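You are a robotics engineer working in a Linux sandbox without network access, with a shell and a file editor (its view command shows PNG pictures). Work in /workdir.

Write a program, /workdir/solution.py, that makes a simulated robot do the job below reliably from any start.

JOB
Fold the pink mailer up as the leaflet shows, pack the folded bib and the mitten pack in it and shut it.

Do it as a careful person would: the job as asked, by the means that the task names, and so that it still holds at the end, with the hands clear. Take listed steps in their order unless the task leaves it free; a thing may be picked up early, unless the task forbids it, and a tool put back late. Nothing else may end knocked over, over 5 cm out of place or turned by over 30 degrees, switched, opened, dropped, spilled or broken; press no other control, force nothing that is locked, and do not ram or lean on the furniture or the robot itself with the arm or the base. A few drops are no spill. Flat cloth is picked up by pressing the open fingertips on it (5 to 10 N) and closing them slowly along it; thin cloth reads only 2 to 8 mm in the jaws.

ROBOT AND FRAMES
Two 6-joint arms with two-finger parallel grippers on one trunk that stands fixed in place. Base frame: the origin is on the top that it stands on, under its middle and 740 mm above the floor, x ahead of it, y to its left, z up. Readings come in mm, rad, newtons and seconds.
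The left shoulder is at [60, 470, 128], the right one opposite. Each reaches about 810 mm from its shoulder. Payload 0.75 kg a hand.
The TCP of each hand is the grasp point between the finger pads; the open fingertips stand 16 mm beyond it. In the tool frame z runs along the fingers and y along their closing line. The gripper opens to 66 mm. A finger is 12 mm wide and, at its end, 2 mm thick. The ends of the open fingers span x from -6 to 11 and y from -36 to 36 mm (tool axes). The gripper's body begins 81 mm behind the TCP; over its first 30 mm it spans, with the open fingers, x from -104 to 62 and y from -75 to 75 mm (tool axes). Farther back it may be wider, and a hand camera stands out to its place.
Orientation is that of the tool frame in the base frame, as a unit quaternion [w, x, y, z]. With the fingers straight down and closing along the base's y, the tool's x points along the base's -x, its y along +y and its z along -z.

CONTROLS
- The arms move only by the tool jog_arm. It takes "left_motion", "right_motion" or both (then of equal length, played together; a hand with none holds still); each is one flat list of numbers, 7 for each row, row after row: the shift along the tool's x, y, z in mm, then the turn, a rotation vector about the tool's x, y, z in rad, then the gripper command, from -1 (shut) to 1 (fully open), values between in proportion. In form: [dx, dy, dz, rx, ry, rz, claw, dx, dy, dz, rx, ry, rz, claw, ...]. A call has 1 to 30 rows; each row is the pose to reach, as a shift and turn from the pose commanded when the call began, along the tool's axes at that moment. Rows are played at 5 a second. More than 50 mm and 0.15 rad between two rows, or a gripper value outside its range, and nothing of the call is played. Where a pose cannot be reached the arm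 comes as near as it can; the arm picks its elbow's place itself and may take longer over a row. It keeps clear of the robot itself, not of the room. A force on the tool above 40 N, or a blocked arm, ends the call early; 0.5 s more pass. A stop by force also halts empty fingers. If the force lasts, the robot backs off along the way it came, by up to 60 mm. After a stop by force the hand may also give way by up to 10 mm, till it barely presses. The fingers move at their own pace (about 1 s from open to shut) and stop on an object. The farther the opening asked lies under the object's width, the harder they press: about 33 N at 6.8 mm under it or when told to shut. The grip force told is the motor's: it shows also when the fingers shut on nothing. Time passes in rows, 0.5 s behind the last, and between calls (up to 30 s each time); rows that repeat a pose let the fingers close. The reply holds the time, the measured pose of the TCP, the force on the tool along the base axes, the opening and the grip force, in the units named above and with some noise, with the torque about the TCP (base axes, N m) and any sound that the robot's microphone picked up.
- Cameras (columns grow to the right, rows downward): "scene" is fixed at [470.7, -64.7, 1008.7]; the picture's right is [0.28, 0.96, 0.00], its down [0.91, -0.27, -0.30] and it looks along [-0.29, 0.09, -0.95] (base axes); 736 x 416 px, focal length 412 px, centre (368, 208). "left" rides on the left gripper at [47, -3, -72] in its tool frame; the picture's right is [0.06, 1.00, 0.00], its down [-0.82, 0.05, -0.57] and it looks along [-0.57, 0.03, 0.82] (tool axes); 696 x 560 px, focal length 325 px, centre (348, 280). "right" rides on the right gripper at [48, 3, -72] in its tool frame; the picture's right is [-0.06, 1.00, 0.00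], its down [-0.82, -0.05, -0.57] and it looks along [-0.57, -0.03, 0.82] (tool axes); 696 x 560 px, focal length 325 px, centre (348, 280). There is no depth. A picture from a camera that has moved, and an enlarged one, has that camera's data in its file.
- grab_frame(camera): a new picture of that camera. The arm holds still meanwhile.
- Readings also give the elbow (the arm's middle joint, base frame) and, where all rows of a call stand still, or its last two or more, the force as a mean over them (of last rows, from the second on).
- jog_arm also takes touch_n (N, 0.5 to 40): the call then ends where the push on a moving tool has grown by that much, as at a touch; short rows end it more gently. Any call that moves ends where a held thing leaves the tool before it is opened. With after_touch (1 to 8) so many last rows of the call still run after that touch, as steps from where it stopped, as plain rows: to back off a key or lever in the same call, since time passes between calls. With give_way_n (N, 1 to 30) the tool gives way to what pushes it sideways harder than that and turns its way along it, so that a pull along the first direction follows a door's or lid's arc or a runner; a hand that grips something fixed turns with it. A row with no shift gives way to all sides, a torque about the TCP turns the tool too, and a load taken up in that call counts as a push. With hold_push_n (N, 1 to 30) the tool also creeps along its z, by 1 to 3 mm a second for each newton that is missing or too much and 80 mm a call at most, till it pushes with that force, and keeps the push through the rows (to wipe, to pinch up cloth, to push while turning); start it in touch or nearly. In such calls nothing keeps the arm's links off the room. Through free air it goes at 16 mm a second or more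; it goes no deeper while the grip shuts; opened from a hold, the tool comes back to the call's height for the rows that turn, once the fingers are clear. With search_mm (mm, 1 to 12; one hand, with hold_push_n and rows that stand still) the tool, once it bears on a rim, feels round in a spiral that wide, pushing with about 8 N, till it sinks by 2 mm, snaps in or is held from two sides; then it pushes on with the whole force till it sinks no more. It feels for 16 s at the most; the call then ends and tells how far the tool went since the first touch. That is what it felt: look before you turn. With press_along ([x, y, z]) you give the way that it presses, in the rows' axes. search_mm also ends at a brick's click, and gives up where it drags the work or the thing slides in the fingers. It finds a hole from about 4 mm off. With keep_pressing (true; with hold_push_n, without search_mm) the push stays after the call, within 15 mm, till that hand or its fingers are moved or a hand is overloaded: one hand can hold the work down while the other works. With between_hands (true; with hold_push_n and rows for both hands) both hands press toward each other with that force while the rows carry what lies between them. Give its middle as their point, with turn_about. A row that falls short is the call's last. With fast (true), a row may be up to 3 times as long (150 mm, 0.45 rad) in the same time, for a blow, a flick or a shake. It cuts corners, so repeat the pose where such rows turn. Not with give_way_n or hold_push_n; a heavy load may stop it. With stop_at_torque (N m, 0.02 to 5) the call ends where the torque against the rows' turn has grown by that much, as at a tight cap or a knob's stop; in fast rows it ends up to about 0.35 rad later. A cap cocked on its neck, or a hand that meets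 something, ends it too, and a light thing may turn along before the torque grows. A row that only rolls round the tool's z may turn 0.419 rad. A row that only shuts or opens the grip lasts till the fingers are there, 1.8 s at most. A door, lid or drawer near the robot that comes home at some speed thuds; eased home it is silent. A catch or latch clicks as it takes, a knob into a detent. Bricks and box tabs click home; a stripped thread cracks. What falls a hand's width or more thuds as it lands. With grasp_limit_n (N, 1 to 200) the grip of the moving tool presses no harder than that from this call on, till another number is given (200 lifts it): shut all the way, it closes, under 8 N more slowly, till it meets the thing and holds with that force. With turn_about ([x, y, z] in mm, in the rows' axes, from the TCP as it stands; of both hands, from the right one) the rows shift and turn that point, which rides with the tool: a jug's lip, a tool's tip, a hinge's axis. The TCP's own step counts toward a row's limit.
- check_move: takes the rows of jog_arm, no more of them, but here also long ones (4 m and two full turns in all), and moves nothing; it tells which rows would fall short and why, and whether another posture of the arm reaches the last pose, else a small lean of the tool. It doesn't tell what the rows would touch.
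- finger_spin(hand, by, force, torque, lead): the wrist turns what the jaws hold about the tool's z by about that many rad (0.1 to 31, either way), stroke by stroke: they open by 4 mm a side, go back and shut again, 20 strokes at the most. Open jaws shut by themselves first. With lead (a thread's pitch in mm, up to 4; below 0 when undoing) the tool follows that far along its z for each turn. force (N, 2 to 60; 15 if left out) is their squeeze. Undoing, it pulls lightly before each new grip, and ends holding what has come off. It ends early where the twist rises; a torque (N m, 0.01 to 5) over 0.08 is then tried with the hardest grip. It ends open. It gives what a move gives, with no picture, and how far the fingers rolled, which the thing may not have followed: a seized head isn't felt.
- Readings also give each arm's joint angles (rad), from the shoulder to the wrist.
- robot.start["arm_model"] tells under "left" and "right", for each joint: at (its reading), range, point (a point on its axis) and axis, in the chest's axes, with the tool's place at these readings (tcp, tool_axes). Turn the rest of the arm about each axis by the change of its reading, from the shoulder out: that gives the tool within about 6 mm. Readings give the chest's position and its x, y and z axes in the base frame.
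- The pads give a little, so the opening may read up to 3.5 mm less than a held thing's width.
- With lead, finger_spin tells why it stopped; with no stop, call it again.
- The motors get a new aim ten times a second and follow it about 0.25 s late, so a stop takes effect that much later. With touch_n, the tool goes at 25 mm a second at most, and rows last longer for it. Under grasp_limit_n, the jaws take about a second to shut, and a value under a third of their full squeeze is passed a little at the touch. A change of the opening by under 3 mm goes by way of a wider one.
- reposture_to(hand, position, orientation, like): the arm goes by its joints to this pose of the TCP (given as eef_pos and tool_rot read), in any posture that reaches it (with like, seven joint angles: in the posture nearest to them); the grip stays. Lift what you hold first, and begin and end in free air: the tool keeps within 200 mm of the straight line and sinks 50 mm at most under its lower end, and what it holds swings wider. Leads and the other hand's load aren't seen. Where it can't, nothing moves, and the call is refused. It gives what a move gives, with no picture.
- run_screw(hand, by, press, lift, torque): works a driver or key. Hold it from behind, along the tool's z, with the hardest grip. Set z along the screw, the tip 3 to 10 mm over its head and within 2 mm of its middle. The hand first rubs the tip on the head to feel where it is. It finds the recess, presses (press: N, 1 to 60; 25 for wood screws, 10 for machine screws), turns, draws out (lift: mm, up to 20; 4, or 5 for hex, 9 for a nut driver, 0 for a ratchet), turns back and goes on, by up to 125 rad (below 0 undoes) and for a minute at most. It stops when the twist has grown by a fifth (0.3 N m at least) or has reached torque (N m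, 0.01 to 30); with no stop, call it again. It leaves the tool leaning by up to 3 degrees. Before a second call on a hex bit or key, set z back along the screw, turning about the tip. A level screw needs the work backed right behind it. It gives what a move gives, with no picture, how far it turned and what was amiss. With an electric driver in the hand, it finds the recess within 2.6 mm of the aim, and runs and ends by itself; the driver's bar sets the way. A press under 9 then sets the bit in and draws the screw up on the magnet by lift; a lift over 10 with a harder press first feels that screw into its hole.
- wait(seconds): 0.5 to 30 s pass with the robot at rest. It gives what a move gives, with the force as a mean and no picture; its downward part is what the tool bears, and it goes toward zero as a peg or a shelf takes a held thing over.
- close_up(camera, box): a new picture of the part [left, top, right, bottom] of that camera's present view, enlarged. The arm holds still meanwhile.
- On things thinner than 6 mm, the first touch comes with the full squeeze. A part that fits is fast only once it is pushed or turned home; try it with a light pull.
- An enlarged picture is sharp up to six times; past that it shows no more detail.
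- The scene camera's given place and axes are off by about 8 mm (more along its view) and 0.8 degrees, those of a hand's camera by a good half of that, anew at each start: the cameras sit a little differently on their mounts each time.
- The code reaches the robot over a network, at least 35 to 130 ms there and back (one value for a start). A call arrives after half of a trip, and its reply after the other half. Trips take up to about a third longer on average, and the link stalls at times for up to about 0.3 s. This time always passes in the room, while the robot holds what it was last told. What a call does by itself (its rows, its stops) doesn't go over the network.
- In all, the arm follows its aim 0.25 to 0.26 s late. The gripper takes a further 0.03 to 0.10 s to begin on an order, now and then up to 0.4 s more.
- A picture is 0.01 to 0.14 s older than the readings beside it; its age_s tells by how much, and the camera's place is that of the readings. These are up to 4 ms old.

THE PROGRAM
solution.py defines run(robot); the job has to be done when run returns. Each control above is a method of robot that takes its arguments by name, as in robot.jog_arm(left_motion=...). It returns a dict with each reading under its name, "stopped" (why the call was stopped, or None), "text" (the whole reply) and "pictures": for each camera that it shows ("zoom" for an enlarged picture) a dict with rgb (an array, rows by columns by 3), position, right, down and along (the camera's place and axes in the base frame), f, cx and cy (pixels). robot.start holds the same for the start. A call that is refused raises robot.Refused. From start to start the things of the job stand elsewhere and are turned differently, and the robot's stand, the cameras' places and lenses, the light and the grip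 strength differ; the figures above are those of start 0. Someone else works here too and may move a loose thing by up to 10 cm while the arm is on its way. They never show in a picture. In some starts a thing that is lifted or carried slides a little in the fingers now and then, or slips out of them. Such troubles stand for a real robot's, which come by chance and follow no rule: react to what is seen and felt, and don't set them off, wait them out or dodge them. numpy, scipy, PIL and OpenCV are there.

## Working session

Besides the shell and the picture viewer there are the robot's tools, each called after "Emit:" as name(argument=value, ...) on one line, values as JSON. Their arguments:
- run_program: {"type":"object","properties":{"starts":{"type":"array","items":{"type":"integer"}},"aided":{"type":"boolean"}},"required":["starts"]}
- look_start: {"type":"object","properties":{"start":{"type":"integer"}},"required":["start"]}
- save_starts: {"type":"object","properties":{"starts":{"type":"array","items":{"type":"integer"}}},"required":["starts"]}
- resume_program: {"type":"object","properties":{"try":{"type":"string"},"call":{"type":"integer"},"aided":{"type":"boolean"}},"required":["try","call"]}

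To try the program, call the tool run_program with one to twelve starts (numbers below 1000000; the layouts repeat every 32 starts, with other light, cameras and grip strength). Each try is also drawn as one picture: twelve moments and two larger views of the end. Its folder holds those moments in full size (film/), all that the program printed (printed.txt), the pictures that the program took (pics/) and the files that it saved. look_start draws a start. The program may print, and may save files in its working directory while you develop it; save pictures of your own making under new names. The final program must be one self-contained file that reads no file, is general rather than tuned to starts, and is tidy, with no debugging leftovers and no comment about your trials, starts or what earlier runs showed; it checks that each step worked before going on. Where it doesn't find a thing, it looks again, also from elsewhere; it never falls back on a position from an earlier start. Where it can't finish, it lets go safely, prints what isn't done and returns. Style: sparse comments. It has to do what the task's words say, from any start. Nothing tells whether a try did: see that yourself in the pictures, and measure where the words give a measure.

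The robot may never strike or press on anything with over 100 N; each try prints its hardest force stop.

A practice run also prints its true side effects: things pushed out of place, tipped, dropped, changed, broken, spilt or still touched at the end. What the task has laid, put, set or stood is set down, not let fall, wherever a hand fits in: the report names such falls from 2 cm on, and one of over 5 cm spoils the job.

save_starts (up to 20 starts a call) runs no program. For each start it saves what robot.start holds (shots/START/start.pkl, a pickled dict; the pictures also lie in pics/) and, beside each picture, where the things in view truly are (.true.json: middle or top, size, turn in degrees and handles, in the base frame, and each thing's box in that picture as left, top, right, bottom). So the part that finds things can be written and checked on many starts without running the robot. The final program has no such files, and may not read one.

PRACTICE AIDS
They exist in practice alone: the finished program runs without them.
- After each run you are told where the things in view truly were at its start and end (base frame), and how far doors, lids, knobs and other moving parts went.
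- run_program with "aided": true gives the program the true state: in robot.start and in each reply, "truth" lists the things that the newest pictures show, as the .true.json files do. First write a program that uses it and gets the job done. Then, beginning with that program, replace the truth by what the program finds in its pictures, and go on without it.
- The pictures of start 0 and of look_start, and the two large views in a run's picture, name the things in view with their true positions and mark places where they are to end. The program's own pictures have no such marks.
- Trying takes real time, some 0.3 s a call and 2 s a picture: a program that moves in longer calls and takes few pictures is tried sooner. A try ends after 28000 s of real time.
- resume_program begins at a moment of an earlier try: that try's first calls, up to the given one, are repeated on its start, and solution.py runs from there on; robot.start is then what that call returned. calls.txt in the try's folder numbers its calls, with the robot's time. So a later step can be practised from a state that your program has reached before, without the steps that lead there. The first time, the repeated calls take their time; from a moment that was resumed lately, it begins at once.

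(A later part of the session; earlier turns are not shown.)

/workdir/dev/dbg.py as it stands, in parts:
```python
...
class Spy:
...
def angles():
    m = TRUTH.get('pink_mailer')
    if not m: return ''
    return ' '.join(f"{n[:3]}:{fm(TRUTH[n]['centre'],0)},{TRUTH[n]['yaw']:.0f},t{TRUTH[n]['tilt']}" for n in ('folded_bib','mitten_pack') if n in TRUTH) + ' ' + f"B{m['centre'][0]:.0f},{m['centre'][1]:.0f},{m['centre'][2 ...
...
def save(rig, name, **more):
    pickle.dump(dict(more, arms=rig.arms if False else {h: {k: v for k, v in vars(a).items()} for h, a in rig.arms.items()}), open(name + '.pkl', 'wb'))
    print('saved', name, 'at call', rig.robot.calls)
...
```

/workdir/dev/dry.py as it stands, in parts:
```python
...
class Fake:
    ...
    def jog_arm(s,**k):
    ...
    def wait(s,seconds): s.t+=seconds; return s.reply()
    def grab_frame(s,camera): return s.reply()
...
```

View /workdir/dev/t1.png

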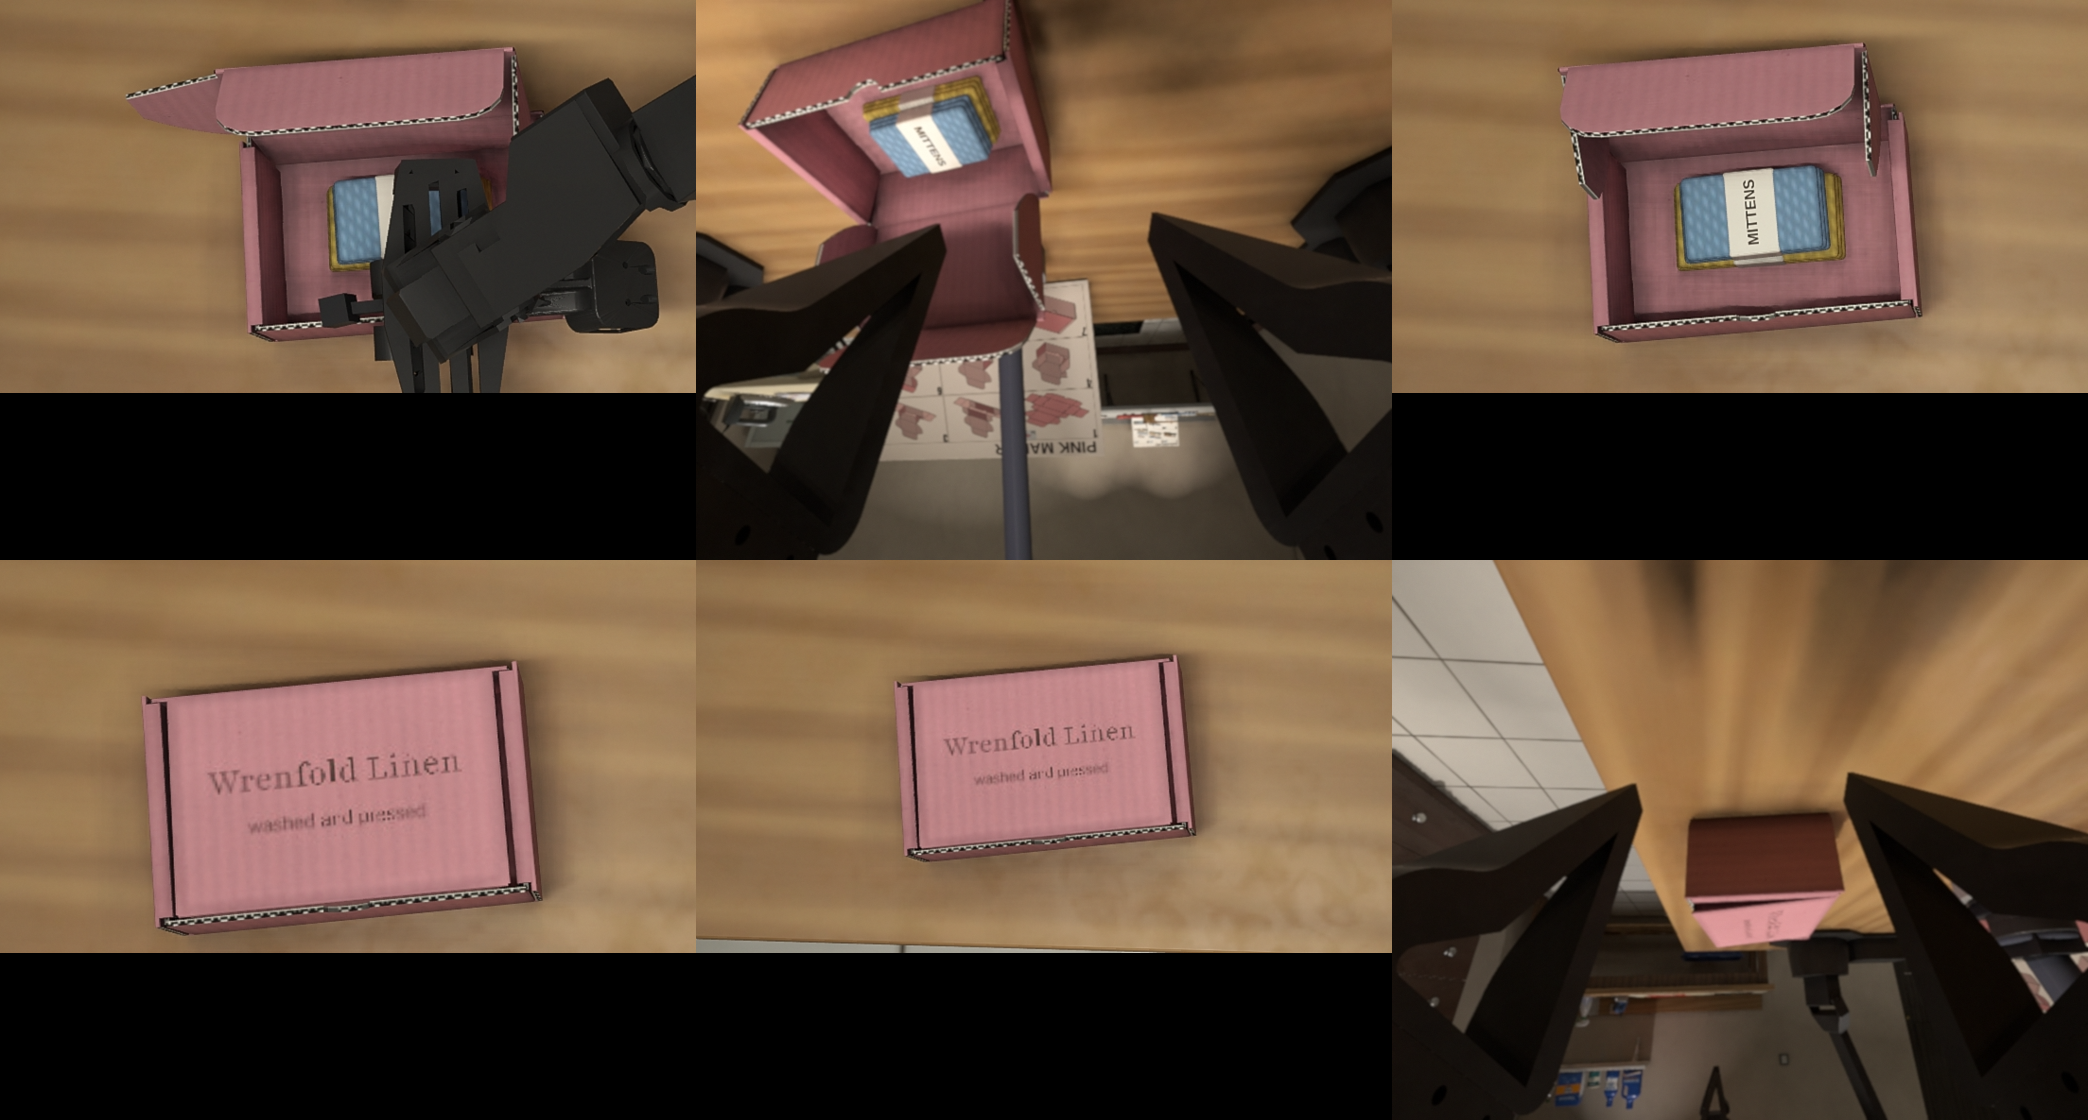

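```bash
cd /workdir && cat dev/full.py dev/mk.sh dev/lg.sh; for r in runs/066_*; do echo $r; grep -n -E "pressed|steered" $r/log.txt | tail -3 | cut -c1-260; tail -4 $r/log.txt | cut -c1-300; done
```

```text
def run(robot):
    main(begin(robot))
#!/bin/bash
# mk.sh experiment.py [state.pkl | run_dir:call:name ...]
cd /workdir
cat src/[a-y]_*.py dev/dbg.py > solution.py
e=$1; shift
python3 - "$@" >> solution.py <<'P'
import sys
a=sys.argv[1:]
if a and ':' not in a[0]: print('BLOB =',repr(open(a[0],'rb').read()))
elif a:
    B={}
    for x in a:
        d,n,f=x.split(':'); t=[float(l.split()[1]) for l in open(f'runs/{d}/calls.txt') if l.split()[0]==n][0]
        B[t]=open(f'runs/{d}/{f}.pkl','rb').read(); print('#',x,t); print(x,t,file=sys.stderr)
    print('BLOB =',repr(B))
P
cat $e >> solution.py
python3 -m py_compile solution.py
#!/bin/bash
# lg.sh run [from] [to]
sed -n "/${2:-^}/,/${3:-ZZZZ}/p" /workdir/runs/$1/log.txt | sed -E 's/(fol|mit):[^ ]* ?//g' | cut -c1-170 | grep -v "relook\|clamped\|look | $"
runs/066_start100
127:#414 steered r 41,30,77 e -2,-4,-4 P 1,0,-6 F16/5 w62 | front=89 lid=86 tuck_flap=94
128:#415 steered r 41,30,70 e -3,-4,0 P 0,0,-8 F14/9 w62 | lid=91 tuck_flap=88
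129:#416 pressed r 41,30,70 e -3,-4,0 P 0,0,-8 F15/7 w62 | 
#416 pressed r 41,30,70 e -3,-4,0 P 0,0,-8 F15/7 w62 | 
#423 look x1 233,23,6 ag0.99 lid=89 flap=105 | fol:227,19,12,96,t0 mit:226,21,29,-83,t0 B237,22,2 Rback_ear=90
#425 look x1 233,26,7 ag0.98 lid=92 flap=105 ERR 0.4,3.8,0.6 !flap105/88 | 
The mailer is packed and shut.
runs/066_start101
130:#454 steered r 41,30,77 e -2,-3,-3 P 1,0,-6 F15/7 w62 | front=89 lid=85 tuck_flap=94
131:#455 steered r 41,30,70 e -3,-3,-1 P 0,0,-8 F14/9 w62 | lid=91 tuck_flap=88
132:#456 pressed r 41,30,70 e -3,-3,0 P 0,0,-8 F14/8 w62 | 
#456 pressed r 41,30,70 e -3,-3,0 P 0,0,-8 F14/8 w62 | 
#463 look x1 232,22,7 ag0.99 lid=90 flap=95 | fol:227,19,12,-85,t0 mit:226,23,29,97,t0 B238,23,2 Rback_ear=90
#465 look x1 230,25,7 ag0.98 lid=91 flap=95 ERR -1.9,2.6,0.4 | 
The mailer is packed and shut.
runs/066_start102
140:#443 steered r 41,30,77 e -4,-4,-7 P 1,0,-6 F17/6 w62 | front=89 lid=88 tuck_flap=91
141:#444 steered r 41,30,70 e -5,-3,-1 P 0,0,-8 F18/9 w62 | lid=91 tuck_flap=88
142:#445 pressed r 41,30,70 e -5,-3,-1 P 0,0,-8 F15/8 w62 | 
#445 pressed r 41,30,70 e -5,-3,-1 P 0,0,-8 F15/8 w62 | 
#454 look x1 233,20,6 ag0.99 lid=88 flap=101 ERR 2.1,-2.4,-0.2 | 
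#456 look x1 231,25,6 ag0.90 lid=85 flap=101 ERR 0.7,3.2,-0.7 | 
The mailer is packed and shut.
runs/066_start103
127:#414 steered r 41,30,77 e -3,-4,-4 P 1,0,-6 F16/6 w63 | front=89 lid=85 tuck_flap=94
128:#415 steered r 41,30,70 e -3,-4,-1 P 0,0,-8 F17/8 w63 | lid=91 tuck_flap=88
129:#416 pressed r 41,30,70 e -3,-4,-1 P 0,0,-8 F16/7 w62 | fol:225,15,12,96,t0
#416 pressed r 41,30,70 e -3,-4,-1 P 0,0,-8 F16/7 w62 | fol:225,15,12,96,t0
#423 look x1 233,19,7 ag0.99 lid=84 flap=97 | fol:225,14,12,96,t0 mit:224,18,29,-83,t0 B235,17,2 Rback_ear=90 Rtop=84
#425 look x1 232,21,7 ag0.97 lid=92 flap=97 ERR -1.7,2.8,0.9 | 
The mailer is packed and shut.
runs/066_start106
129:#426 steered r 41,30,77 e -1,-3,-3 P 1,0,-6 F15/6 w62 | front=89 lid=85 tuck_flap=94
130:#427 steered r 41,30,70 e -1,-3,0 P 0,0,-8 F15/7 w62 | lid=91 tuck_flap=88
131:#428 pressed r 41,30,70 e -1,-3,0 P 0,0,-8 F14/6 w62 | 
#428 pressed r 41,30,70 e -1,-3,0 P 0,0,-8 F14/6 w62 | 
#435 look x1 231,23,6 ag0.98 lid=91 flap=103 ERR 2.1,1.5,-1.0 | fol:225,18,12,96,t0 mit:223,21,29,-83,t0 B235,21,2 Rback_ear=90
#437 look x1 230,24,6 ag0.97 lid=94 flap=103 ERR 1.1,3.2,-1.1 | 
The mailer is packed and shut.
runs/066_start110
131:#423 steered r 41,30,77 e -1,-4,-5 P 1,0,-6 F14/7 w62 | front=89 lid=86 tuck_flap=93
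132:#424 steered r 41,30,70 e -1,-5,-1 P 0,0,-8 F14/7 w62 | lid=91 tuck_flap=88
133:#425 pressed r 41,30,70 e -1,-5,-1 P 0,0,-8 F14/7 w62 | 
#425 pressed r 41,30,70 e -1,-5,-1 P 0,0,-8 F14/7 w62 | 
#432 look x1 233,20,6 ag0.99 lid=84 flap=94 | fol:224,15,12,96,t0 mit:222,20,29,-83,t0 B232,18,2 Rback_ear=90
#434 look x1 233,21,6 ag0.98 lid=96 flap=94 ERR 0.3,3.1,-0.1 | 
The mailer is packed and shut.
runs/066_start111
128:#416 steered r 41,30,77 e -2,-3,-3 P 1,0,-6 F13/6 w62 | front=89 lid=86 tuck_flap=93
129:#417 steered r 41,30,70 e -3,-3,0 P 0,0,-8 F15/9 w62 | lid=91 tuck_flap=88
130:#418 pressed r 41,30,70 e -3,-3,0 P 0,0,-8 F13/7 w62 | 
#418 pressed r 41,30,70 e -3,-3,0 P 0,0,-8 F13/7 w62 | 
#425 look x1 231,20,6 ag0.99 lid=92 flap=92 | fol:221,15,12,-84,t0 mit:219,19,29,-82,t0 B230,21,2 7°
#427 look x1 230,24,6 ag0.98 lid=94 flap=92 ERR -0.4,3.4,-0.6 | 
The mailer is packed and shut.
runs/066_start112
== find the mailer (3) call 24 t=49
find the mailer: row 1 steps farther than a row can; nothing moved
== find the mailer (4) call 25 t=49
Not done: find the mailer, move the packs aside, raise the front wall, raise the back wall, fold in the ears, lock the left side, lock the right side, pack the bib, pack the mitten pack, crease the flap and the left wing, crease the flap and the right wing, shut the lid
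runs/066_start113
128:#423 steered r 41,30,77 e -4,-3,-5 P 1,0,-6 F19/6 w62 | front=89 lid=87 tuck_flap=92
129:#424 steered r 41,30,70 e -5,-3,-1 P 0,0,-8 F18/9 w62 | mit:221,23,29,-84,t0 lid=91 tuck_flap=88
130:#425 pressed r 41,30,70 e -5,-3,-1 P 0,0,-8 F19/7 w62 | fol:224,21,12,96,t0
#425 pressed r 41,30,70 e -5,-3,-1 P 0,0,-8 F19/7 w62 | fol:224,21,12,96,t0
#434 look x1 232,25,7 ag0.99 lid=89 flap=101 | 
#436 look x1 231,26,7 ag0.98 lid=92 flap=101 | 
The mailer is packed and shut.
runs/066_start114
130:#419 steered r 41,30,77 e 0,-3,-6 P 1,0,-6 F13/7 w62 | fol:223,19,13,95,t1 mit:221,23,31,96,t1 B232,23,3 t1 front=89 lid=90 tuck_flap=90
131:#420 steered r 41,30,70 e 0,-4,0 P 0,0,-8 F13/10 w62 | fol:223,20,12,95,t0 mit:221,24,29,96,t0 B231,24,2 lid=91 tuck_flap=88
132:#421 pressed r 41,30,70 e 0,-4,0 P 0,0,-8 F14/8 w62 | 
#421 pressed r 41,30,70 e 0,-4,0 P 0,0,-8 F14/8 w62 | 
#430 look x1 233,22,5 ag0.99 lid=89 flap=96 | 
#432 look x1 230,27,6 ag0.98 lid=92 flap=96 ERR -1.5,3.5,0.9 | 
The mailer is packed and shut.
runs/066_start117
128:#418 steered r 41,30,77 e -2,-4,-4 P 1,0,-6 F13/5 w62 | front=89 lid=86 tuck_flap=93
129:#419 steered r 41,30,70 e -3,-4,-1 P 0,0,-8 F13/7 w62 | lid=91 tuck_flap=88
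130:#420 pressed r 41,30,70 e -3,-4,0 P 0,0,-8 F13/7 w62 | 
#420 pressed r 41,30,70 e -3,-4,0 P 0,0,-8 F13/7 w62 | 
#427 look x1 232,20,7 ag1.00 lid=91 flap=96 | fol:217,18,12,-84,t0 mit:218,19,29,-83,t0 Rback_ear=90
#429 look x1 232,21,7 ag0.98 lid=95 flap=96 | 
The mailer is packed and shut.
runs/066_start126
130:#425 steered r 41,30,77 e -3,-2,-4 P 1,0,-6 F16/8 w63 | front=89 lid=86 tuck_flap=93
131:#426 steered r 41,30,70 e -3,-3,0 P 0,0,-8 F16/8 w62 | lid=91 tuck_flap=88
132:#427 pressed r 41,30,70 e -3,-3,0 P 0,0,-8 F16/9 w62 | 
#427 pressed r 41,30,70 e -3,-3,0 P 0,0,-8 F16/9 w62 | 
#434 look x1 234,21,7 ag0.99 lid=88 flap=98 | fol:229,15,12,96,t0 mit:229,17,29,-83,t0 B239,18,2
#436 look x1 232,25,7 ag0.99 lid=92 flap=98 ERR 0.1,3.3,-0.2 | 
The mailer is packed and shut.
```

```bash
cd /workdir && cp solution.py dev/final68.py && mkdir -p dev/bak68 && cp src/*.py dev/bak68/ && dev/mk.sh dev/full.py && cat dev/dbg.py
```

```text
# ---- development helpers
import pickle, os, collections
np.set_printoptions(precision=1, suppress=True, linewidth=200)
TRUTH = {}
SEEN = set()
def short(n): return n.replace('pink mailer ', '').replace('right ', 'R').replace('left ', 'L').replace(' wall', '').replace('wall ', '').replace(' ', '_')
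class Spy:
    def __init__(s, robot): s._r = robot; s.start = robot.start; s.Refused = robot.Refused; s.calls = 0; s.note(robot.start)
    def note(s, r):
        if 'truth' in r:
            SEEN.clear()
            for t in r['truth']: TRUTH[short(t['name'])] = t; SEEN.add(short(t['name']))
        if r.get('stopped'): print('   STOP', r['stopped'][:150])
        extra = [l[:160] for l in r['text'].split('\n') if l and 'left_eef_pos' in r and not l.startswith(('clock', 'left_', 'right_', 'chest', 'left joints', 'right joints', 'stop'))]
        if extra: print('   TXT', extra)
        return r
    def __getattr__(s, n):
        def f(**k): s.calls += 1; return s.note(getattr(s._r, n)(**k))
        return f
def true_box():
    m = TRUTH['pink_mailer']; return flat(*m['centre'][:2], m['yaw'] - 90)
def angles():
    m = TRUTH.get('pink_mailer')
    if not m: return ''
    return ' '.join(f"{n[:3]}:{fm(TRUTH[n]['centre'],0)},{TRUTH[n]['yaw']:.0f},t{TRUTH[n]['tilt']}" for n in ('folded_bib','mitten_pack') if n in TRUTH) + ' ' + f"B{m['centre'][0]:.0f},{m['centre'][1]:.0f},{m['centre'][2]:.0f} {m['yaw']-90:.0f}° " + (f"t{m['tilt']} " if m['tilt'] else '') + ' '.join(f"{n}={t['now']:.0f}" for n, t in sorted(TRUTH.items()) if abs(t.get('now', 0)) > 0.4)
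def fm(v,n=1): return ','.join(f'{x:.{n}f}' for x in np.round(v,n)+0)
def show(rig, tag, box, *hands):
    o = f"#{rig.robot.calls} {tag}"
    for h in hands:
        a = rig[h]; T = inv(box) @ a.tip; G = inv(box) @ a.target
        o += f" |{h[0]} {fm(G[:3,3],0)} e {fm(T[:3,3]-G[:3,3])} F {fm(box[:3,:3].T@a.force,0)}" + (f" w{a.opening:.1f}" if 0.5<a.opening<65 else '')
    print(o, '|', angles())
def save(rig, name, **more):
    pickle.dump(dict(more, arms=rig.arms if False else {h: {k: v for k, v in vars(a).items()} for h, a in rig.arms.items()}), open(name + '.pkl', 'wb'))
    print('saved', name, 'at call', rig.robot.calls)
def restore(robot, blob):
    d = pickle.loads(blob); rig = Rig.__new__(Rig); rig.robot = robot; rig.reply = robot.start; rig.arms = {}; rig.clicks = 0
    for h, v in d['arms'].items():
        a = Arm.__new__(Arm); vars(a).update(v); rig.arms[h] = a
        q = a.q; a.read(robot.start)
        off = apart(a.tip_at(q), a.tip)[0]; print('  restore', h, round(off,1))
        if off > 6:
            a.grip = -1 if a.opening < 8 else grip_for(a.opening); a.rebase()
    return rig, d
import atexit
LOG = []
_play = Rig.play
def _logged(s, tracks, *a, **k):
    r = _play(s, tracks, *a, **k)
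    LOG.append(dict(call=s.robot.calls, moved=list(tracks), reply={k: v for k, v in s.reply.items() if k not in ('pictures', 'text')},
                    **{h: dict(q=x.q, aim=x.aim, command=x.command, heading=x.heading.copy(), n=len(tracks.get(h, [])), last=[t[0] for t in tracks.get(h, [])[-3:]]) for h, x in s.arms.items()}))
    return r
Rig.play = _logged
def dump_log(): pickle.dump(LOG, open('log.pkl', 'wb'))
JOB = [None]
def note(rig, tag, hand=None, more=None):
    box = JOB[0].base if JOB[0] else np.eye(4)
    o = f"#{rig.robot.calls} {tag}"
    if hand:
        a = rig[hand]; T = inv(box) @ a.tip; G = inv(box) @ a.target
        o += f" {hand[0]} {fm(G[:3,3],0)} e {fm(T[:3,3]-G[:3,3],0)} P {fm(box[:3,:3].T@a.push,0)} F{np.linalg.norm(rig['left'].force):.0f}/{np.linalg.norm(rig['right'].force):.0f}" + (f" w{a.opening:.0f}" if 0.5<a.opening<65 else '')
    if more is not None and tag != 'follow': o += ' ' + fm(more)
    now = angles().split(); print(o, '|', ' '.join(w for w in now if w not in PREV)); PREV[:] = now
PREV = []
def resume(robot):
    quiet()
    robot = Spy(robot); rig, d = restore(robot, BLOB if isinstance(BLOB, bytes) else BLOB[min(BLOB, key=lambda t: abs(t - robot.start['clock']))]); job = Job.__new__(Job); JOB[0] = job
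    job.robot, job.rig, job.base, job.bias = robot, rig, d['blank'], d.get('bias'); job.angles = defaultdict(float, d.get('angles', {}))
    job.packs, job.scene, job.scene_fix, job.lead = {}, None, np.eye(4), 'left'; vars(job).update(d.get('more', {})); return job
def quiet():
    import sys
    if not DRY[0] and os.getcwd() != '/tmp': sys.stdout = open('log.txt', 'w', buffering=1)
def begin(robot):
    quiet()
    job = JOB[0] = Job(Spy(robot)); job.bias = None; return job
def relook(job):
    if 'centre' not in TRUTH.get('pink_mailer', {}): return
    if job.bias is None: job.bias = job.base @ inv(true_box())
    e = inv(job.bias @ true_box()) @ job.base
    if np.linalg.norm(e[:2,3]) > 3 or abs(yaw_of(e)) > 2: print('  relook off', fm(e[:2,3]), round(yaw_of(e),1))
    job.base = job.bias @ true_box()
    for k, v in true_angles().items(): job.angles[k] = v
def tname(k): return {'flap': 'tuck_flap'}.get(k, k.replace('left ', 'R').replace('right ', 'L').replace('wing', 'lid_wing').replace(' ', '_'))
def true_angles(): return {k: TRUTH[tname(k)]['now'] for k in panels(collections.defaultdict(float)) if tname(k) in TRUTH and k != 'base'}
def keep(job, name):
    more = {k: v for k, v in vars(job).items() if k not in ('robot', 'rig', 'base', 'bias', 'angles')}
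    if more['scene']: more['scene'] = dict(more['scene'], rgb=np.zeros(more['scene']['rgb'].shape[:2] + (0,), 'u1'))
    save(job.rig, name, blank=job.base, bias=job.bias, angles=dict(job.angles), more=more)
ASSUME = {}
TOUCH = set()
def EV(k,d): return float(os.environ.get(k,d))

DRY = [False]
AB = {n: ''.join(w[0] for w in n.split()) if ' ' in n else n for n in CREASES}
_fit = fit_mailer; FITS = []
def fit_mailer(*a):
    r = _fit(*a); FITS.append((a, r)); return r
def looked(job, before, expected, doubts, agreement):
    x = FITS[-1][1][0]; o = f"#{job.robot.calls} look x{len(FITS)} {fm(x[:3],0)} ag{agreement:.2f} " + ' '.join(f"{AB[n]}={job.angles[n]:.0f}" for p in doubts for n in PARTS[p][0])
    t = None
    if 'centre' in TRUTH.get('pink_mailer', {}):
        if job.bias is None: job.bias = job.base @ inv(true_box())
        T = job.bias @ true_box(); A = true_angles(); t = np.r_[T[:2, 3], yaw_of(T), [A.get(k, 0) for k in CREASES]]; e = x - t
        if np.hypot(*e[:2]) > 2.5 or abs(e[2]) > 1.5: o += ' ERR ' + fm(e[:3]) + ('' if 'pink_mailer' in SEEN else ' stale')
        o += ''.join(f' !{AB[n]}{x[i+3]:.0f}/{t[i+3]:.0f}' for i, n in enumerate(CREASES) if abs(e[i+3]) > (7 if n in ('front', 'back', 'lid') else 15) and tname(n) in SEEN)
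    pickle.dump(dict(fits=FITS, true=t, seen=set(SEEN)), open(f'see{job.robot.calls:03d}.pkl', 'wb')); FITS.clear()
    now = angles().split(); print(o, '|', ' '.join(w for w in now if w not in PREV)); PREV[:] = now
def begun(job, name, n):
    print(f"== {name} ({n}) call {job.robot.calls} t={job.rig.reply['clock']:.0f}")
    if not DRY[0]:
        import io, contextlib
        with contextlib.redirect_stdout(io.StringIO()): keep(job, f'state{job.robot.calls:03d}')
VARIANT = dict(rb=True, lean=(7, 0))
def pick(job, table):
    m = TRUTH['pink_mailer']; s = min(LAYOUT, key=lambda k: np.hypot(*np.subtract(LAYOUT[k], m['centre'][:2])))
    VARIANT.update(table.get(s, {})); print('start', s, VARIANT)
LAYOUT = {0: (220, 46), 1: (287, -10), 2: (265, 45), 3: (238, 10), 4: (192, -13), 5: (201, 48), 6: (193, -96), 7: (219, -74), 8: (162, 25), 9: (191, -3), 10: (240, -73), 11: (176, -59), 12: (159, -60), 13: (187, 24), 14: (150, 59), 15: (172, 68), 16: (171, -91), 17: (217, 59), 18: (254, 45), 19: (188, 11), 20: (152, -13), 21: (245, -27), 22: (198, -5), 23: (183, -31), 24: (247, -23), 25: (213, 45), 26: (204, 52), 27: (214, -49), 28: (176, -36), 29: (184, -55), 30: (172, 21), 31: (169, 53)}
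```

Emit:
run_program(starts=[207,206], aided=true)

```text
start 207: the program ran to its end; ended at 1162 s after 435 calls; force stops 0; side effects: none; picture: runs/069_start207/film.png
truly, at the start (base frame, mm): pink mailer middle [172.0, 69.0, 2.0], turned 121.0 degrees; folded bib middle [103.0, -304.0, 9.0], turned -60.0 degrees; pink mailer inside top [169.0, 66.0, 3.0], turned 121.0 degrees; mitten pack middle [287.0, 310.0, 9.0], turned -11.0 degrees; pink mailer left wall top middle [252.0, -64.0, 2.0], turned to 0.0 degrees (shut 90.0, open 0.0); pink mailer left inner wall middle [270.0, -94.0, 2.0], turned to 0.0 degrees (shut 90.0, open 0.0); pink mailer left outer wall middle [234.0, -34.0, 2.0], turned to -0.0 degrees (shut 90.0, open 0.0); pink mailer left front ear middle [300.0, 18.0, 2.0], turned to -0.0 degrees (shut 90.0, open 0.0); pink mailer left back ear middle [156.0, -68.0, 2.0], turned to 0.0 degrees (shut 90.0, open 0.0); pink mailer front wall middle [245.0, 112.0, 2.0], turned to 0.0 degrees (shut 90.0, open 0.0); pink mailer back wall middle [99.0, 25.0, 2.0], turned to -0.0 degrees (shut 90.0, open 0.0); pink mailer left lid wing middle [78.0, -105.0, 2.0], turned to 0.0 degrees (shut 90.0, open 0.0); pink mailer right front ear middle [189.0, 205.0, 2.0], turned to -0.0 degrees (shut 90.0, open 0.0); pink mailer lid middle [27.0, -19.0, 2.0], turned to -0.0 degrees (shut 90.0, open 0.0); pink mailer right outer wall middle [111.0, 172.0, 2.0], turned to -0.0 degrees (shut 90.0, open 0.0); pink mailer right wall top middle [93.0, 201.0, 2.0], turned to 0.0 degrees (shut 90.0, open 0.0)
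truly, at the end (base frame, mm): pink mailer middle [233.0, 18.0, 2.0], turned 98.0 degrees; folded bib middle [223.0, 13.0, 12.0], turned -83.0 degrees; pink mailer inside top [229.0, 17.0, 3.0], turned 98.0 degrees; mitten pack middle [222.0, 13.0, 29.0], turned -81.0 degrees; pink mailer right wall top middle [221.0, 102.0, 65.0], turned to 86.5 degrees (shut 90.0, open 0.0); pink mailer right front ear middle [252.0, 106.0, 32.0], turned to 89.5 degrees (shut 90.0, open 0.0); pink mailer right outer wall middle [221.0, 105.0, 33.0], turned to 89.6 degrees (shut 90.0, open 0.0); pink mailer right inner wall middle [222.0, 98.0, 34.0], turned to 92.8 degrees (shut 90.0, open 0.0); pink mailer right lid wing middle [222.0, 92.0, 40.0], turned to 94.2 degrees (shut 90.0, open 0.0); pink mailer left wall top middle [245.0, -67.0, 65.0], turned to 83.4 degrees (shut 90.0, open 0.0); pink mailer left outer wall middle [245.0, -70.0, 33.0], turned to 89.6 degrees (shut 90.0, open 0.0); pink mailer left front ear middle [275.0, -62.0, 32.0], turned to 89.5 degrees (shut 90.0, open 0.0); pink mailer left back ear middle [216.0, -71.0, 31.0], turned to 89.5 degrees (shut 90.0, open 0.0); pink mailer left inner wall middle [244.0, -63.0, 34.0], turned to 95.9 degrees (shut 90.0, open 0.0); pink mailer left lid wing middle [243.0, -58.0, 40.0], turned to 92.1 degrees (shut 90.0, open 0.0); pink mailer lid middle [233.0, 18.0, 63.0], turned to 90.3 degrees (shut 90.0, open 0.0)
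truly, parts that move: pink mailer left wall top turns from 90 (shut) to 0 (open) degrees: 0 at the start, 0 to 83.6 on the way, 83.4 at the end; pink mailer left inner wall turns from 90 (shut) to 0 (open) degrees: 0 at the start, -0.1 to 111.1 on the way, 95.9 at the end; pink mailer left outer wall turns from 90 (shut) to 0 (open) degrees: -0 at the start, -0 to 90.5 on the way, 89.6 at the end; pink mailer left front ear turns from 90 (shut) to 0 (open) degrees: -0 at the start, -18.6 to 158.9 on the way, 89.5 at the end; pink mailer left back ear turns from 90 (shut) to 0 (open) degrees: 0 at the start, -28.6 to 159.9 on the way, 89.5 at the end; pink mailer front wall turns from 90 (shut) to 0 (open) degrees: 0 at the start, 0 to 145 on the way, 89.1 at the end; pink mailer back wall turns from 90 (shut) to 0 (open) degrees: -0 at the start, -1.8 to 148.4 on the way, 91.2 at the end; pink mailer left lid wing turns from 90 (shut) to 0 (open) degrees: 0 at the start, 0 to 160.1 on the way, 92.1 at the end

start 206: the program ran to its end; ended at 1197 s after 433 calls; force stops 0; side effects: none; picture: runs/069_start206/film.png
truly, at the start (base frame, mm): pink mailer middle [150.0, 59.0, 2.0], turned 117.0 degrees; folded bib middle [194.0, -278.0, 9.0], turned 87.0 degrees; pink mailer inside top [146.0, 57.0, 3.0], turned 117.0 degrees; mitten pack middle [163.0, 290.0, 9.0], turned -37.0 degrees; pink mailer left front ear middle [274.0, -1.0, 2.0], turned to -0.0 degrees (shut 90.0, open 0.0); pink mailer left inner wall middle [234.0, -110.0, 2.0], turned to 0.0 degrees (shut 90.0, open 0.0); pink mailer left wall top middle [219.0, -79.0, 2.0], turned to 0.0 degrees (shut 90.0, open 0.0); pink mailer left outer wall middle [204.0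, -48.0, 2.0], turned to -0.0 degrees (shut 90.0, open 0.0); pink mailer front wall middle [226.0, 97.0, 2.0], turned to 0.0 degrees (shut 90.0, open 0.0); pink mailer left back ear middle [123.0, -76.0, 2.0], turned to 0.0 degrees (shut 90.0, open 0.0); pink mailer right front ear middle [176.0, 194.0, 2.0], turned to -0.0 degrees (shut 90.0, open 0.0); pink mailer back wall middle [73.0, 21.0, 2.0], turned to -0.0 degrees (shut 90.0, open 0.0); pink mailer left lid wing middle [43.0, -106.0, 2.0], turned to 0.0 degrees (shut 90.0, open 0.0); pink mailer right outer wall middle [96.0, 166.0, 2.0], turned to -0.0 degrees (shut 90.0, open 0.0); pink mailer right wall top middle [80.0, 198.0, 2.0], turned to 0.0 degrees (shut 90.0, open 0.0); pink mailer right inner wall middle [65.0, 228.0, 2.0], turned to 0.0 degrees (shut 90.0, open 0.0)
truly, at the end (base frame, mm): pink mailer middle [232.0, 24.0, 2.0], turned 97.0 degrees; folded bib middle [222.0, 19.0, 12.0], turned 96.0 degrees; pink mailer inside top [228.0, 23.0, 3.0], turned 97.0 degrees; mitten pack middle [223.0, 24.0, 29.0], turned -83.0 degrees; pink mailer right wall top middle [223.0, 108.0, 65.0], turned to 84.7 degrees (shut 90.0, open 0.0); pink mailer right front ear middle [253.0, 112.0, 32.0], turned to 89.5 degrees (shut 90.0, open 0.0); pink mailer right outer wall middle [222.0, 112.0, 33.0], turned to 89.6 degrees (shut 90.0, open 0.0); pink mailer right inner wall middle [223.0, 105.0, 34.0], turned to 94.6 degrees (shut 90.0, open 0.0); pink mailer right lid wing middle [223.0, 99.0, 39.0], turned to 92.5 degrees (shut 90.0, open 0.0); pink mailer left wall top middle [242.0, -61.0, 65.0], turned to 83.5 degrees (shut 90.0, open 0.0); pink mailer left outer wall middle [242.0, -64.0, 33.0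], turned to 89.6 degrees (shut 90.0, open 0.0); pink mailer left front ear middle [272.0, -57.0, 32.0], turned to 89.5 degrees (shut 90.0, open 0.0); pink mailer left inner wall middle [241.0, -57.0, 34.0], turned to 95.8 degrees (shut 90.0, open 0.0); pink mailer left back ear middle [213.0, -64.0, 31.0], turned to 89.5 degrees (shut 90.0, open 0.0); pink mailer left lid wing middle [240.0, -51.0, 39.0], turned to 94.8 degrees (shut 90.0, open 0.0); pink mailer lid middle [232.0, 24.0, 62.0], turned to 91.2 degrees (shut 90.0, open 0.0)
truly, parts that move: pink mailer left front ear turns from 90 (shut) to 0 (open) degrees: -0 at the start, -23.6 to 161.3 on the way, 89.5 at the end; pink mailer left inner wall turns from 90 (shut) to 0 (open) degrees: 0 at the start, -0.1 to 108.6 on the way, 95.8 at the end; pink mailer left wall top turns from 90 (shut) to 0 (open) degrees: 0 at the start, 0 to 83.7 on the way, 83.5 at the end; pink mailer left outer wall turns from 90 (shut) to 0 (open) degrees: -0 at the start, -0 to 90.5 on the way, 89.6 at the end; pink mailer front wall turns from 90 (shut) to 0 (open) degrees: 0 at the start, -0.1 to 146.9 on the way, 89.1 at the end; pink mailer left back ear turns from 90 (shut) to 0 (open) degrees: 0 at the start, -29.9 to 159.6 on the way, 89.5 at the end; pink mailer right front ear turns from 90 (shut) to 0 (open) degrees: -0 at the start, -29.5 to 160.7 on the way, 89.5 at the end; pink mailer back wall turns from 90 (shut) to 0 (open) degrees: -0 at the start, -2.5 to 148.7 on the way, 91.2 at the end
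```

```bash
cd /workdir; ls runs | tail -4; for s in 207 206; do echo == $s; dev/lg.sh 069_start$s "== shut the lid"; done
```

```text
068_start210
068_start211
069_start206
069_start207
== 207
== shut the lid (1) call 400 t=1076
#405 rim l 0,85,66 e 0,-1,0 P 0,0,-16 F16/1 | B230,17,2 Rback_ear=91 Rtop=86
#408 steered r -71,30,201 e -1,0,0 P 0,0,0 F16/4 | lid=2 tuck_flap=56
#409 steered r -40,30,189 e 1,-2,-1 P 1,0,-1 F16/9 | back=85 lid=10 tuck_flap=68
#410 steered r -15,30,167 e 0,-1,0 P 0,0,-2 F15/4 w55 | back=90 lid=11 tuck_flap=86
#411 steered r 4,30,138 e -2,0,0 P 0,0,-3 F14/7 w46 | Ltop=83 back=91 lid=23 tuck_flap=104
#412 steered r 7,30,120 e -3,0,1 P -1,0,-3 F15/6 w49 | lid=31 tuck_flap=114
#413 steered r 11,30,108 e -3,0,0 P -1,0,-3 F15/7 w44 | lid=40 tuck_flap=124
#414 steered r 14,30,98 e -1,-1,1 P -1,0,-3 F15/7 w50 | lid=47 tuck_flap=122
   STOP stopped in row 2 (right hand): the held thing left the tool; the commanded pose is now the measured one
#416 steered r 17,30,89 e -4,0,-1 P -1,0,-3 F12/6 w50 | B231,17,2 Rback_ear=90 lid=54 tuck_flap=126
   STOP stopped in row 2 (right hand): the held thing left the tool; the commanded pose is now the measured one
#418 steered r 22,30,82 e -7,0,-3 P -1,0,-3 F13/10 w47 | B233,17,2 8° lid=61 tuck_flap=131
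#419 steered r 29,30,84 e 2,-1,-2 P 2,0,-5 F13/11 w47 | B233,18,2 lid=69 tuck_flap=106
#420 steered r 36,30,81 e -1,-3,-6 P 1,0,-6 F13/7 w56 | lid=80 tuck_flap=99
#421 steered r 41,30,77 e -3,-3,-4 P 1,0,-6 F14/7 w62 | front=89 lid=86 tuck_flap=94
#422 steered r 41,30,70 e -4,-4,0 P 0,0,-8 F14/9 w62 | lid=91 tuck_flap=88
#423 pressed r 41,30,70 e -4,-4,0 P 0,0,-8 F14/7 w62 | 
#432 look x1 234,19,8 ag0.99 lid=90 flap=97 | lid=90 tuck_flap=89
#434 look x1 233,21,8 ag0.97 lid=90 flap=97 ERR -0.8,2.5,0.7 | 
The mailer is packed and shut.
== 206
== shut the lid (1) call 402 t=1112
#407 rim l 0,85,66 e 0,-1,0 P 0,0,-16 F15/2 | 
#410 steered r -69,30,201 e -1,0,0 P 0,0,0 F13/2 | lid=1
#411 steered r -40,30,189 e -1,0,-2 P 1,0,-1 F13/7 | back=88 lid=8 tuck_flap=66
#412 steered r -15,30,167 e -3,1,-1 P 0,0,-2 F13/4 w55 | back=91 lid=12 tuck_flap=86
#413 steered r 4,30,138 e -3,0,2 P 0,0,-3 F13/5 w48 | lid=21 tuck_flap=102
#414 steered r 7,30,120 e -2,0,3 P -1,0,-3 F13/6 w48 | lid=30 tuck_flap=112
#415 steered r 11,30,108 e -2,0,0 P -1,0,-3 F14/6 w44 | lid=40 tuck_flap=123
#416 steered r 14,30,98 e -2,0,1 P -1,0,-3 F14/5 w44 | lid=48 tuck_flap=128
#417 steered r 17,30,89 e -3,0,1 P -1,0,-3 F14/6 w50 | lid=53 tuck_flap=124
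#418 steered r 22,30,82 e -5,0,-1 P -1,0,-3 F13/8 w48 | lid=61 tuck_flap=127
#419 steered r 29,30,84 e 2,-2,-1 P 2,0,-5 F14/9 w46 | lid=70 tuck_flap=104
#420 steered r 36,30,81 e 0,-3,-3 P 1,0,-6 F14/8 w55 | lid=77 tuck_flap=101
#421 steered r 41,30,77 e -2,-3,-3 P 1,0,-6 F13/6 w62 | front=89 lid=85 tuck_flap=94
#422 steered r 41,30,70 e -3,-3,0 P 0,0,-8 F13/7 w61 | lid=91 tuck_flap=88
#423 pressed r 41,30,70 e -3,-3,0 P 0,0,-8 F13/6 w61 | 
#430 look x1 233,24,7 ag0.99 lid=86 flap=95 | 
#432 look x1 232,27,7 ag0.98 lid=95 flap=95 ERR -0.4,3.3,0.3 | 
The mailer is packed and shut.
```

```bash
cd /workdir && cat > dev/x7.py <<'E'
def run(robot):
    r = Spy(robot)
    print({k: v for k, v in robot.start.items() if k.startswith(('left_', 'right_', 'clock'))})
    r.grab_frame(camera='scene'); r.grab_frame(camera='right'); r.grab_frame(camera='left')
    print(angles())
    for up in (3, 3, 6, 20):
        o = r.jog_arm(right_motion=[0, 0, -up, 0, 0, 0, 0.88] * 3)
        r.grab_frame(camera='right')
        print(o['right_eef_pos'], o['right_wrist_force'], angles())
    r.wait(seconds=10); r.grab_frame(camera='right'); print(angles())
E
dev/mk.sh dev/x7.py
```

```text
(no output)
```

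Emit:
resume_program(try="068_start207", call=419, aided=true)

```text
start 207: the program ran to its end; ended at 1142 s after 13 calls; force stops 0; side effects: none; picture: runs/070_start207/film.png
truly, at the start (base frame, mm): pink mailer middle [172.0, 69.0, 2.0], turned 121.0 degrees; folded bib middle [103.0, -304.0, 9.0], turned -60.0 degrees; pink mailer inside top [169.0, 66.0, 3.0], turned 121.0 degrees; mitten pack middle [287.0, 310.0, 9.0], turned -11.0 degrees; pink mailer left wall top middle [252.0, -64.0, 2.0], turned to 0.0 degrees (shut 90.0, open 0.0); pink mailer left inner wall middle [270.0, -94.0, 2.0], turned to 0.0 degrees (shut 90.0, open 0.0); pink mailer left outer wall middle [234.0, -34.0, 2.0], turned to -0.0 degrees (shut 90.0, open 0.0); pink mailer left front ear middle [300.0, 18.0, 2.0], turned to -0.0 degrees (shut 90.0, open 0.0); pink mailer left back ear middle [156.0, -68.0, 2.0], turned to 0.0 degrees (shut 90.0, open 0.0); pink mailer front wall middle [245.0, 112.0, 2.0], turned to 0.0 degrees (shut 90.0, open 0.0); pink mailer back wall middle [99.0, 25.0, 2.0], turned to -0.0 degrees (shut 90.0, open 0.0); pink mailer left lid wing middle [78.0, -105.0, 2.0], turned to 0.0 degrees (shut 90.0, open 0.0); pink mailer right front ear middle [189.0, 205.0, 2.0], turned to -0.0 degrees (shut 90.0, open 0.0); pink mailer lid middle [27.0, -19.0, 2.0], turned to -0.0 degrees (shut 90.0, open 0.0); pink mailer right outer wall middle [111.0, 172.0, 2.0], turned to -0.0 degrees (shut 90.0, open 0.0); pink mailer right wall top middle [93.0, 201.0, 2.0], turned to 0.0 degrees (shut 90.0, open 0.0)
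truly, at the end (base frame, mm): pink mailer middle [102.0, 172.0, 2.0], turned 101.0 degrees; folded bib middle [215.0, -47.0, 9.0], turned -78.0 degrees; pink mailer inside top [99.0, 172.0, 3.0], turned 101.0 degrees; mitten pack middle [200.0, 11.0, 41.0], turned -92.0 degrees; pink mailer front wall middle [159.0, 184.0, 33.0], turned to 84.1 degrees (shut 90.0, open 0.0); pink mailer left front ear middle [151.0, 99.0, 34.0], turned to 98.2 degrees (shut 90.0, open 0.0); pink mailer left inner wall middle [137.0, -1.0, 29.0], turned to -1.8 degrees (shut 90.0, open 0.0); pink mailer left outer wall middle [126.0, 55.0, 2.0], turned to -0.4 degrees (shut 90.0, open 0.0); pink mailer left wall top middle [132.0, 22.0, 4.0], turned to 48.4 degrees (shut 90.0, open 0.0); pink mailer back wall middle [42.0, 161.0, 32.0], turned to 75.7 degrees (shut 90.0, open 0.0); pink mailer left back ear middle [65.0, 54.0, 31.0], turned to 3.9 degrees (shut 90.0, open 0.0); pink mailer right outer wall middle [79.0, 290.0, 2.0], turned to 0.3 degrees (shut 90.0, open 0.0); pink mailer lid middle [21.0, 157.0, 114.0], turned to 0.0 degrees (shut 90.0, open 0.0); pink mailer left lid wing middle [41.0, 59.0, 114.0], turned to 1.0 degrees (shut 90.0, open 0.0); pink mailer right back ear middle [19.0, 267.0, 30.0], turned to -5.0 degrees (shut 90.0, open 0.0); pink mailer right wall top middle [73.0, 324.0, 2.0], turned to 12.4 degrees (shut 90.0, open 0.0)
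truly, parts that move: pink mailer left wall top turns from 90 (shut) to 0 (open) degrees: 0 at the start, 0 to 144.7 on the way, 48.4 at the end; pink mailer left inner wall turns from 90 (shut) to 0 (open) degrees: 0 at the start, -4.1 to 11.5 on the way, -1.8 at the end; pink mailer left outer wall turns from 90 (shut) to 0 (open) degrees: -0 at the start, -2.9 to 3.2 on the way, -0.4 at the end; pink mailer left front ear turns from 90 (shut) to 0 (open) degrees: -0 at the start, -18.5 to 168.3 on the way, 98.2 at the end; pink mailer left back ear turns from 90 (shut) to 0 (open) degrees: 0 at the start, -29.3 to 20.3 on the way, 3.9 at the end; pink mailer front wall turns from 90 (shut) to 0 (open) degrees: 0 at the start, 0 to 145 on the way, 84.1 at the end; pink mailer back wall turns from 90 (shut) to 0 (open) degrees: -0 at the start, -1.3 to 148.5 on the way, 75.7 at the end; pink mailer left lid wing turns from 90 (shut) to 0 (open) degrees: 0 at the start, 0 to 1.3 on the way, 1 at the end
{'clock': 1125.8, 'left_eef_pos': [213.8, 152.9, 30.0], 'left_tool_rot': [0.327, 0.938, 0.117, 0.0], 'left_wrist_force': [-0.7, 0.4, 1.9], 'left_mean force': [-0.57, -0.3, 1.6], 'left_torque': [0.03, -0.01, 0.03], 'left_grip_width': 0.1, 'left_gripper_force': 16.8, 'left_joint angles': [0.951, 0.002, 0.0, 2.501, -1.684, -0.3, -0.161], 'left_elbow': [97.5, 421.2, 427.9], 'right_eef_pos': [253.0, 35.3, 42.5], 'right_tool_rot': [-0.121, 0.726, -0.657, -0.162], 'right_wrist_force': [4.0, 5.4, -0.8], 'right_mean force': [3.78, 6.04, -0.98], 'right_torque': [0.02, 0.04, 0.07], 'right_grip_width': 61.4, 'right_gripper_force': 0.1, 'right_joint angles': [1.119, 0.538, 0.0, 1.478, 0.33, 0.822, -0.742], 'right_elbow': [150.1, -285.1, 357.1]}
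fol:216,-46,9,-78,t0 mit:200,11,41,-92,t50 B103,173,2 11° Lback_ear=4 Lfront_ear=98 Linner=-2 Llid_wing=1 Ltop=48 Rback_ear=-5 Rfront_ear=-1 back=76 front=84
[252.4, 32.7, 43.3] [4.5, 7.2, -1.6] fol:215,-47,9,-78,t0 mit:200,11,41,-92,t51 B102,172,2 11° Lback_ear=4 Lfront_ear=98 Linner=-2 Llid_wing=1 Ltop=48 Rback_ear=-5 Rfront_ear=-1 back=76 front=84
[251.8, 31.7, 44.8] [2.5, 5.5, -2.0] fol:215,-47,9,-78,t0 mit:200,11,41,-92,t51 B102,172,2 11° Lback_ear=4 Lfront_ear=98 Linner=-2 Llid_wing=1 Ltop=48 Rback_ear=-5 Rfront_ear=-1 back=76 front=84
[250.9, 30.8, 51.1] [3.9, 6.5, -2.4] fol:215,-47,9,-78,t0 mit:200,11,41,-92,t51 B102,172,2 11° Lback_ear=4 Lfront_ear=98 Linner=-2 Llid_wing=1 Ltop=48 Rback_ear=-5 Rfront_ear=-1 back=76 front=84
[249.4, 25.5, 70.5] [3.2, 5.9, -2.2] fol:215,-47,9,-78,t0 mit:200,11,41,-92,t51 B102,172,2 11° Lback_ear=4 Lfront_ear=98 Linner=-2 Llid_wing=1 Ltop=48 Rback_ear=-5 Rfront_ear=-1 Rtop=12 back=76 front=84
fol:215,-47,9,-78,t0 mit:200,11,41,-92,t51 B102,172,2 11° Lback_ear=4 Lfront_ear=98 Linner=-2 Llid_wing=1 Ltop=48 Rback_ear=-5 Rfront_ear=-1 Rtop=12 back=76 front=84
```

```bash
cd /workdir && python3 -c "
from PIL import Image, ImageDraw
import glob
runs=sorted(glob.glob('runs/068_*'))+sorted(glob.glob('runs/069_*'))+['runs/066_start102','runs/066_start110']
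W=Image.new('RGB',(480*4,400*4))
for i,r in enumerate(runs):
    f=sorted(glob.glob(r+'/pics/*right.png'))[-1]
    im=Image.open(f).convert('RGB').crop((250,230,490,430)).rotate(180).resize((480,400),Image.LANCZOS)
    ImageDraw.Draw(im).text((5,5),r[5:],fill='yellow'); W.paste(im,((i%4)*480,(i//4)*400))
W.save('dev/t1.png')
"; for r in runs/066_* runs/069_*; do echo -n "$r "; sed -n '/== shut the lid/,$p' $r/log.txt | grep -o "tuck_flap=[0-9]*\|STOP" | sed 's/tuck_flap=//' | tr '\n' ' '; echo; done
```

```text
runs/066_start100 69 86 104 111 122 125 138 129 104 99 94 88 
runs/066_start101 67 87 103 109 118 124 127 104 100 94 88 
runs/066_start102 68 86 102 111 117 STOP STOP 123 108 99 91 88 
runs/066_start103 68 86 101 108 114 119 121 122 104 100 94 88 
runs/066_start106 56 65 83 100 106 112 114 118 119 104 100 94 88 
runs/066_start110 66 86 102 113 122 123 104 99 93 88 
runs/066_start111 67 82 100 108 116 117 121 104 100 93 88 
runs/066_start112 
runs/066_start113 64 82 99 108 STOP 119 124 125 124 106 100 92 88 
runs/066_start114 67 84 101 107 117 120 STOP 103 98 90 88 
runs/066_start117 56 66 81 100 110 120 124 134 126 104 100 93 88 
runs/066_start126 56 65 84 98 109 117 123 121 124 104 100 93 88 
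runs/069_start206 66 86 102 112 123 128 124 127 104 101 94 88 
runs/069_start207 56 68 86 104 114 124 122 STOP 126 STOP 131 106 99 94 88 89 
```

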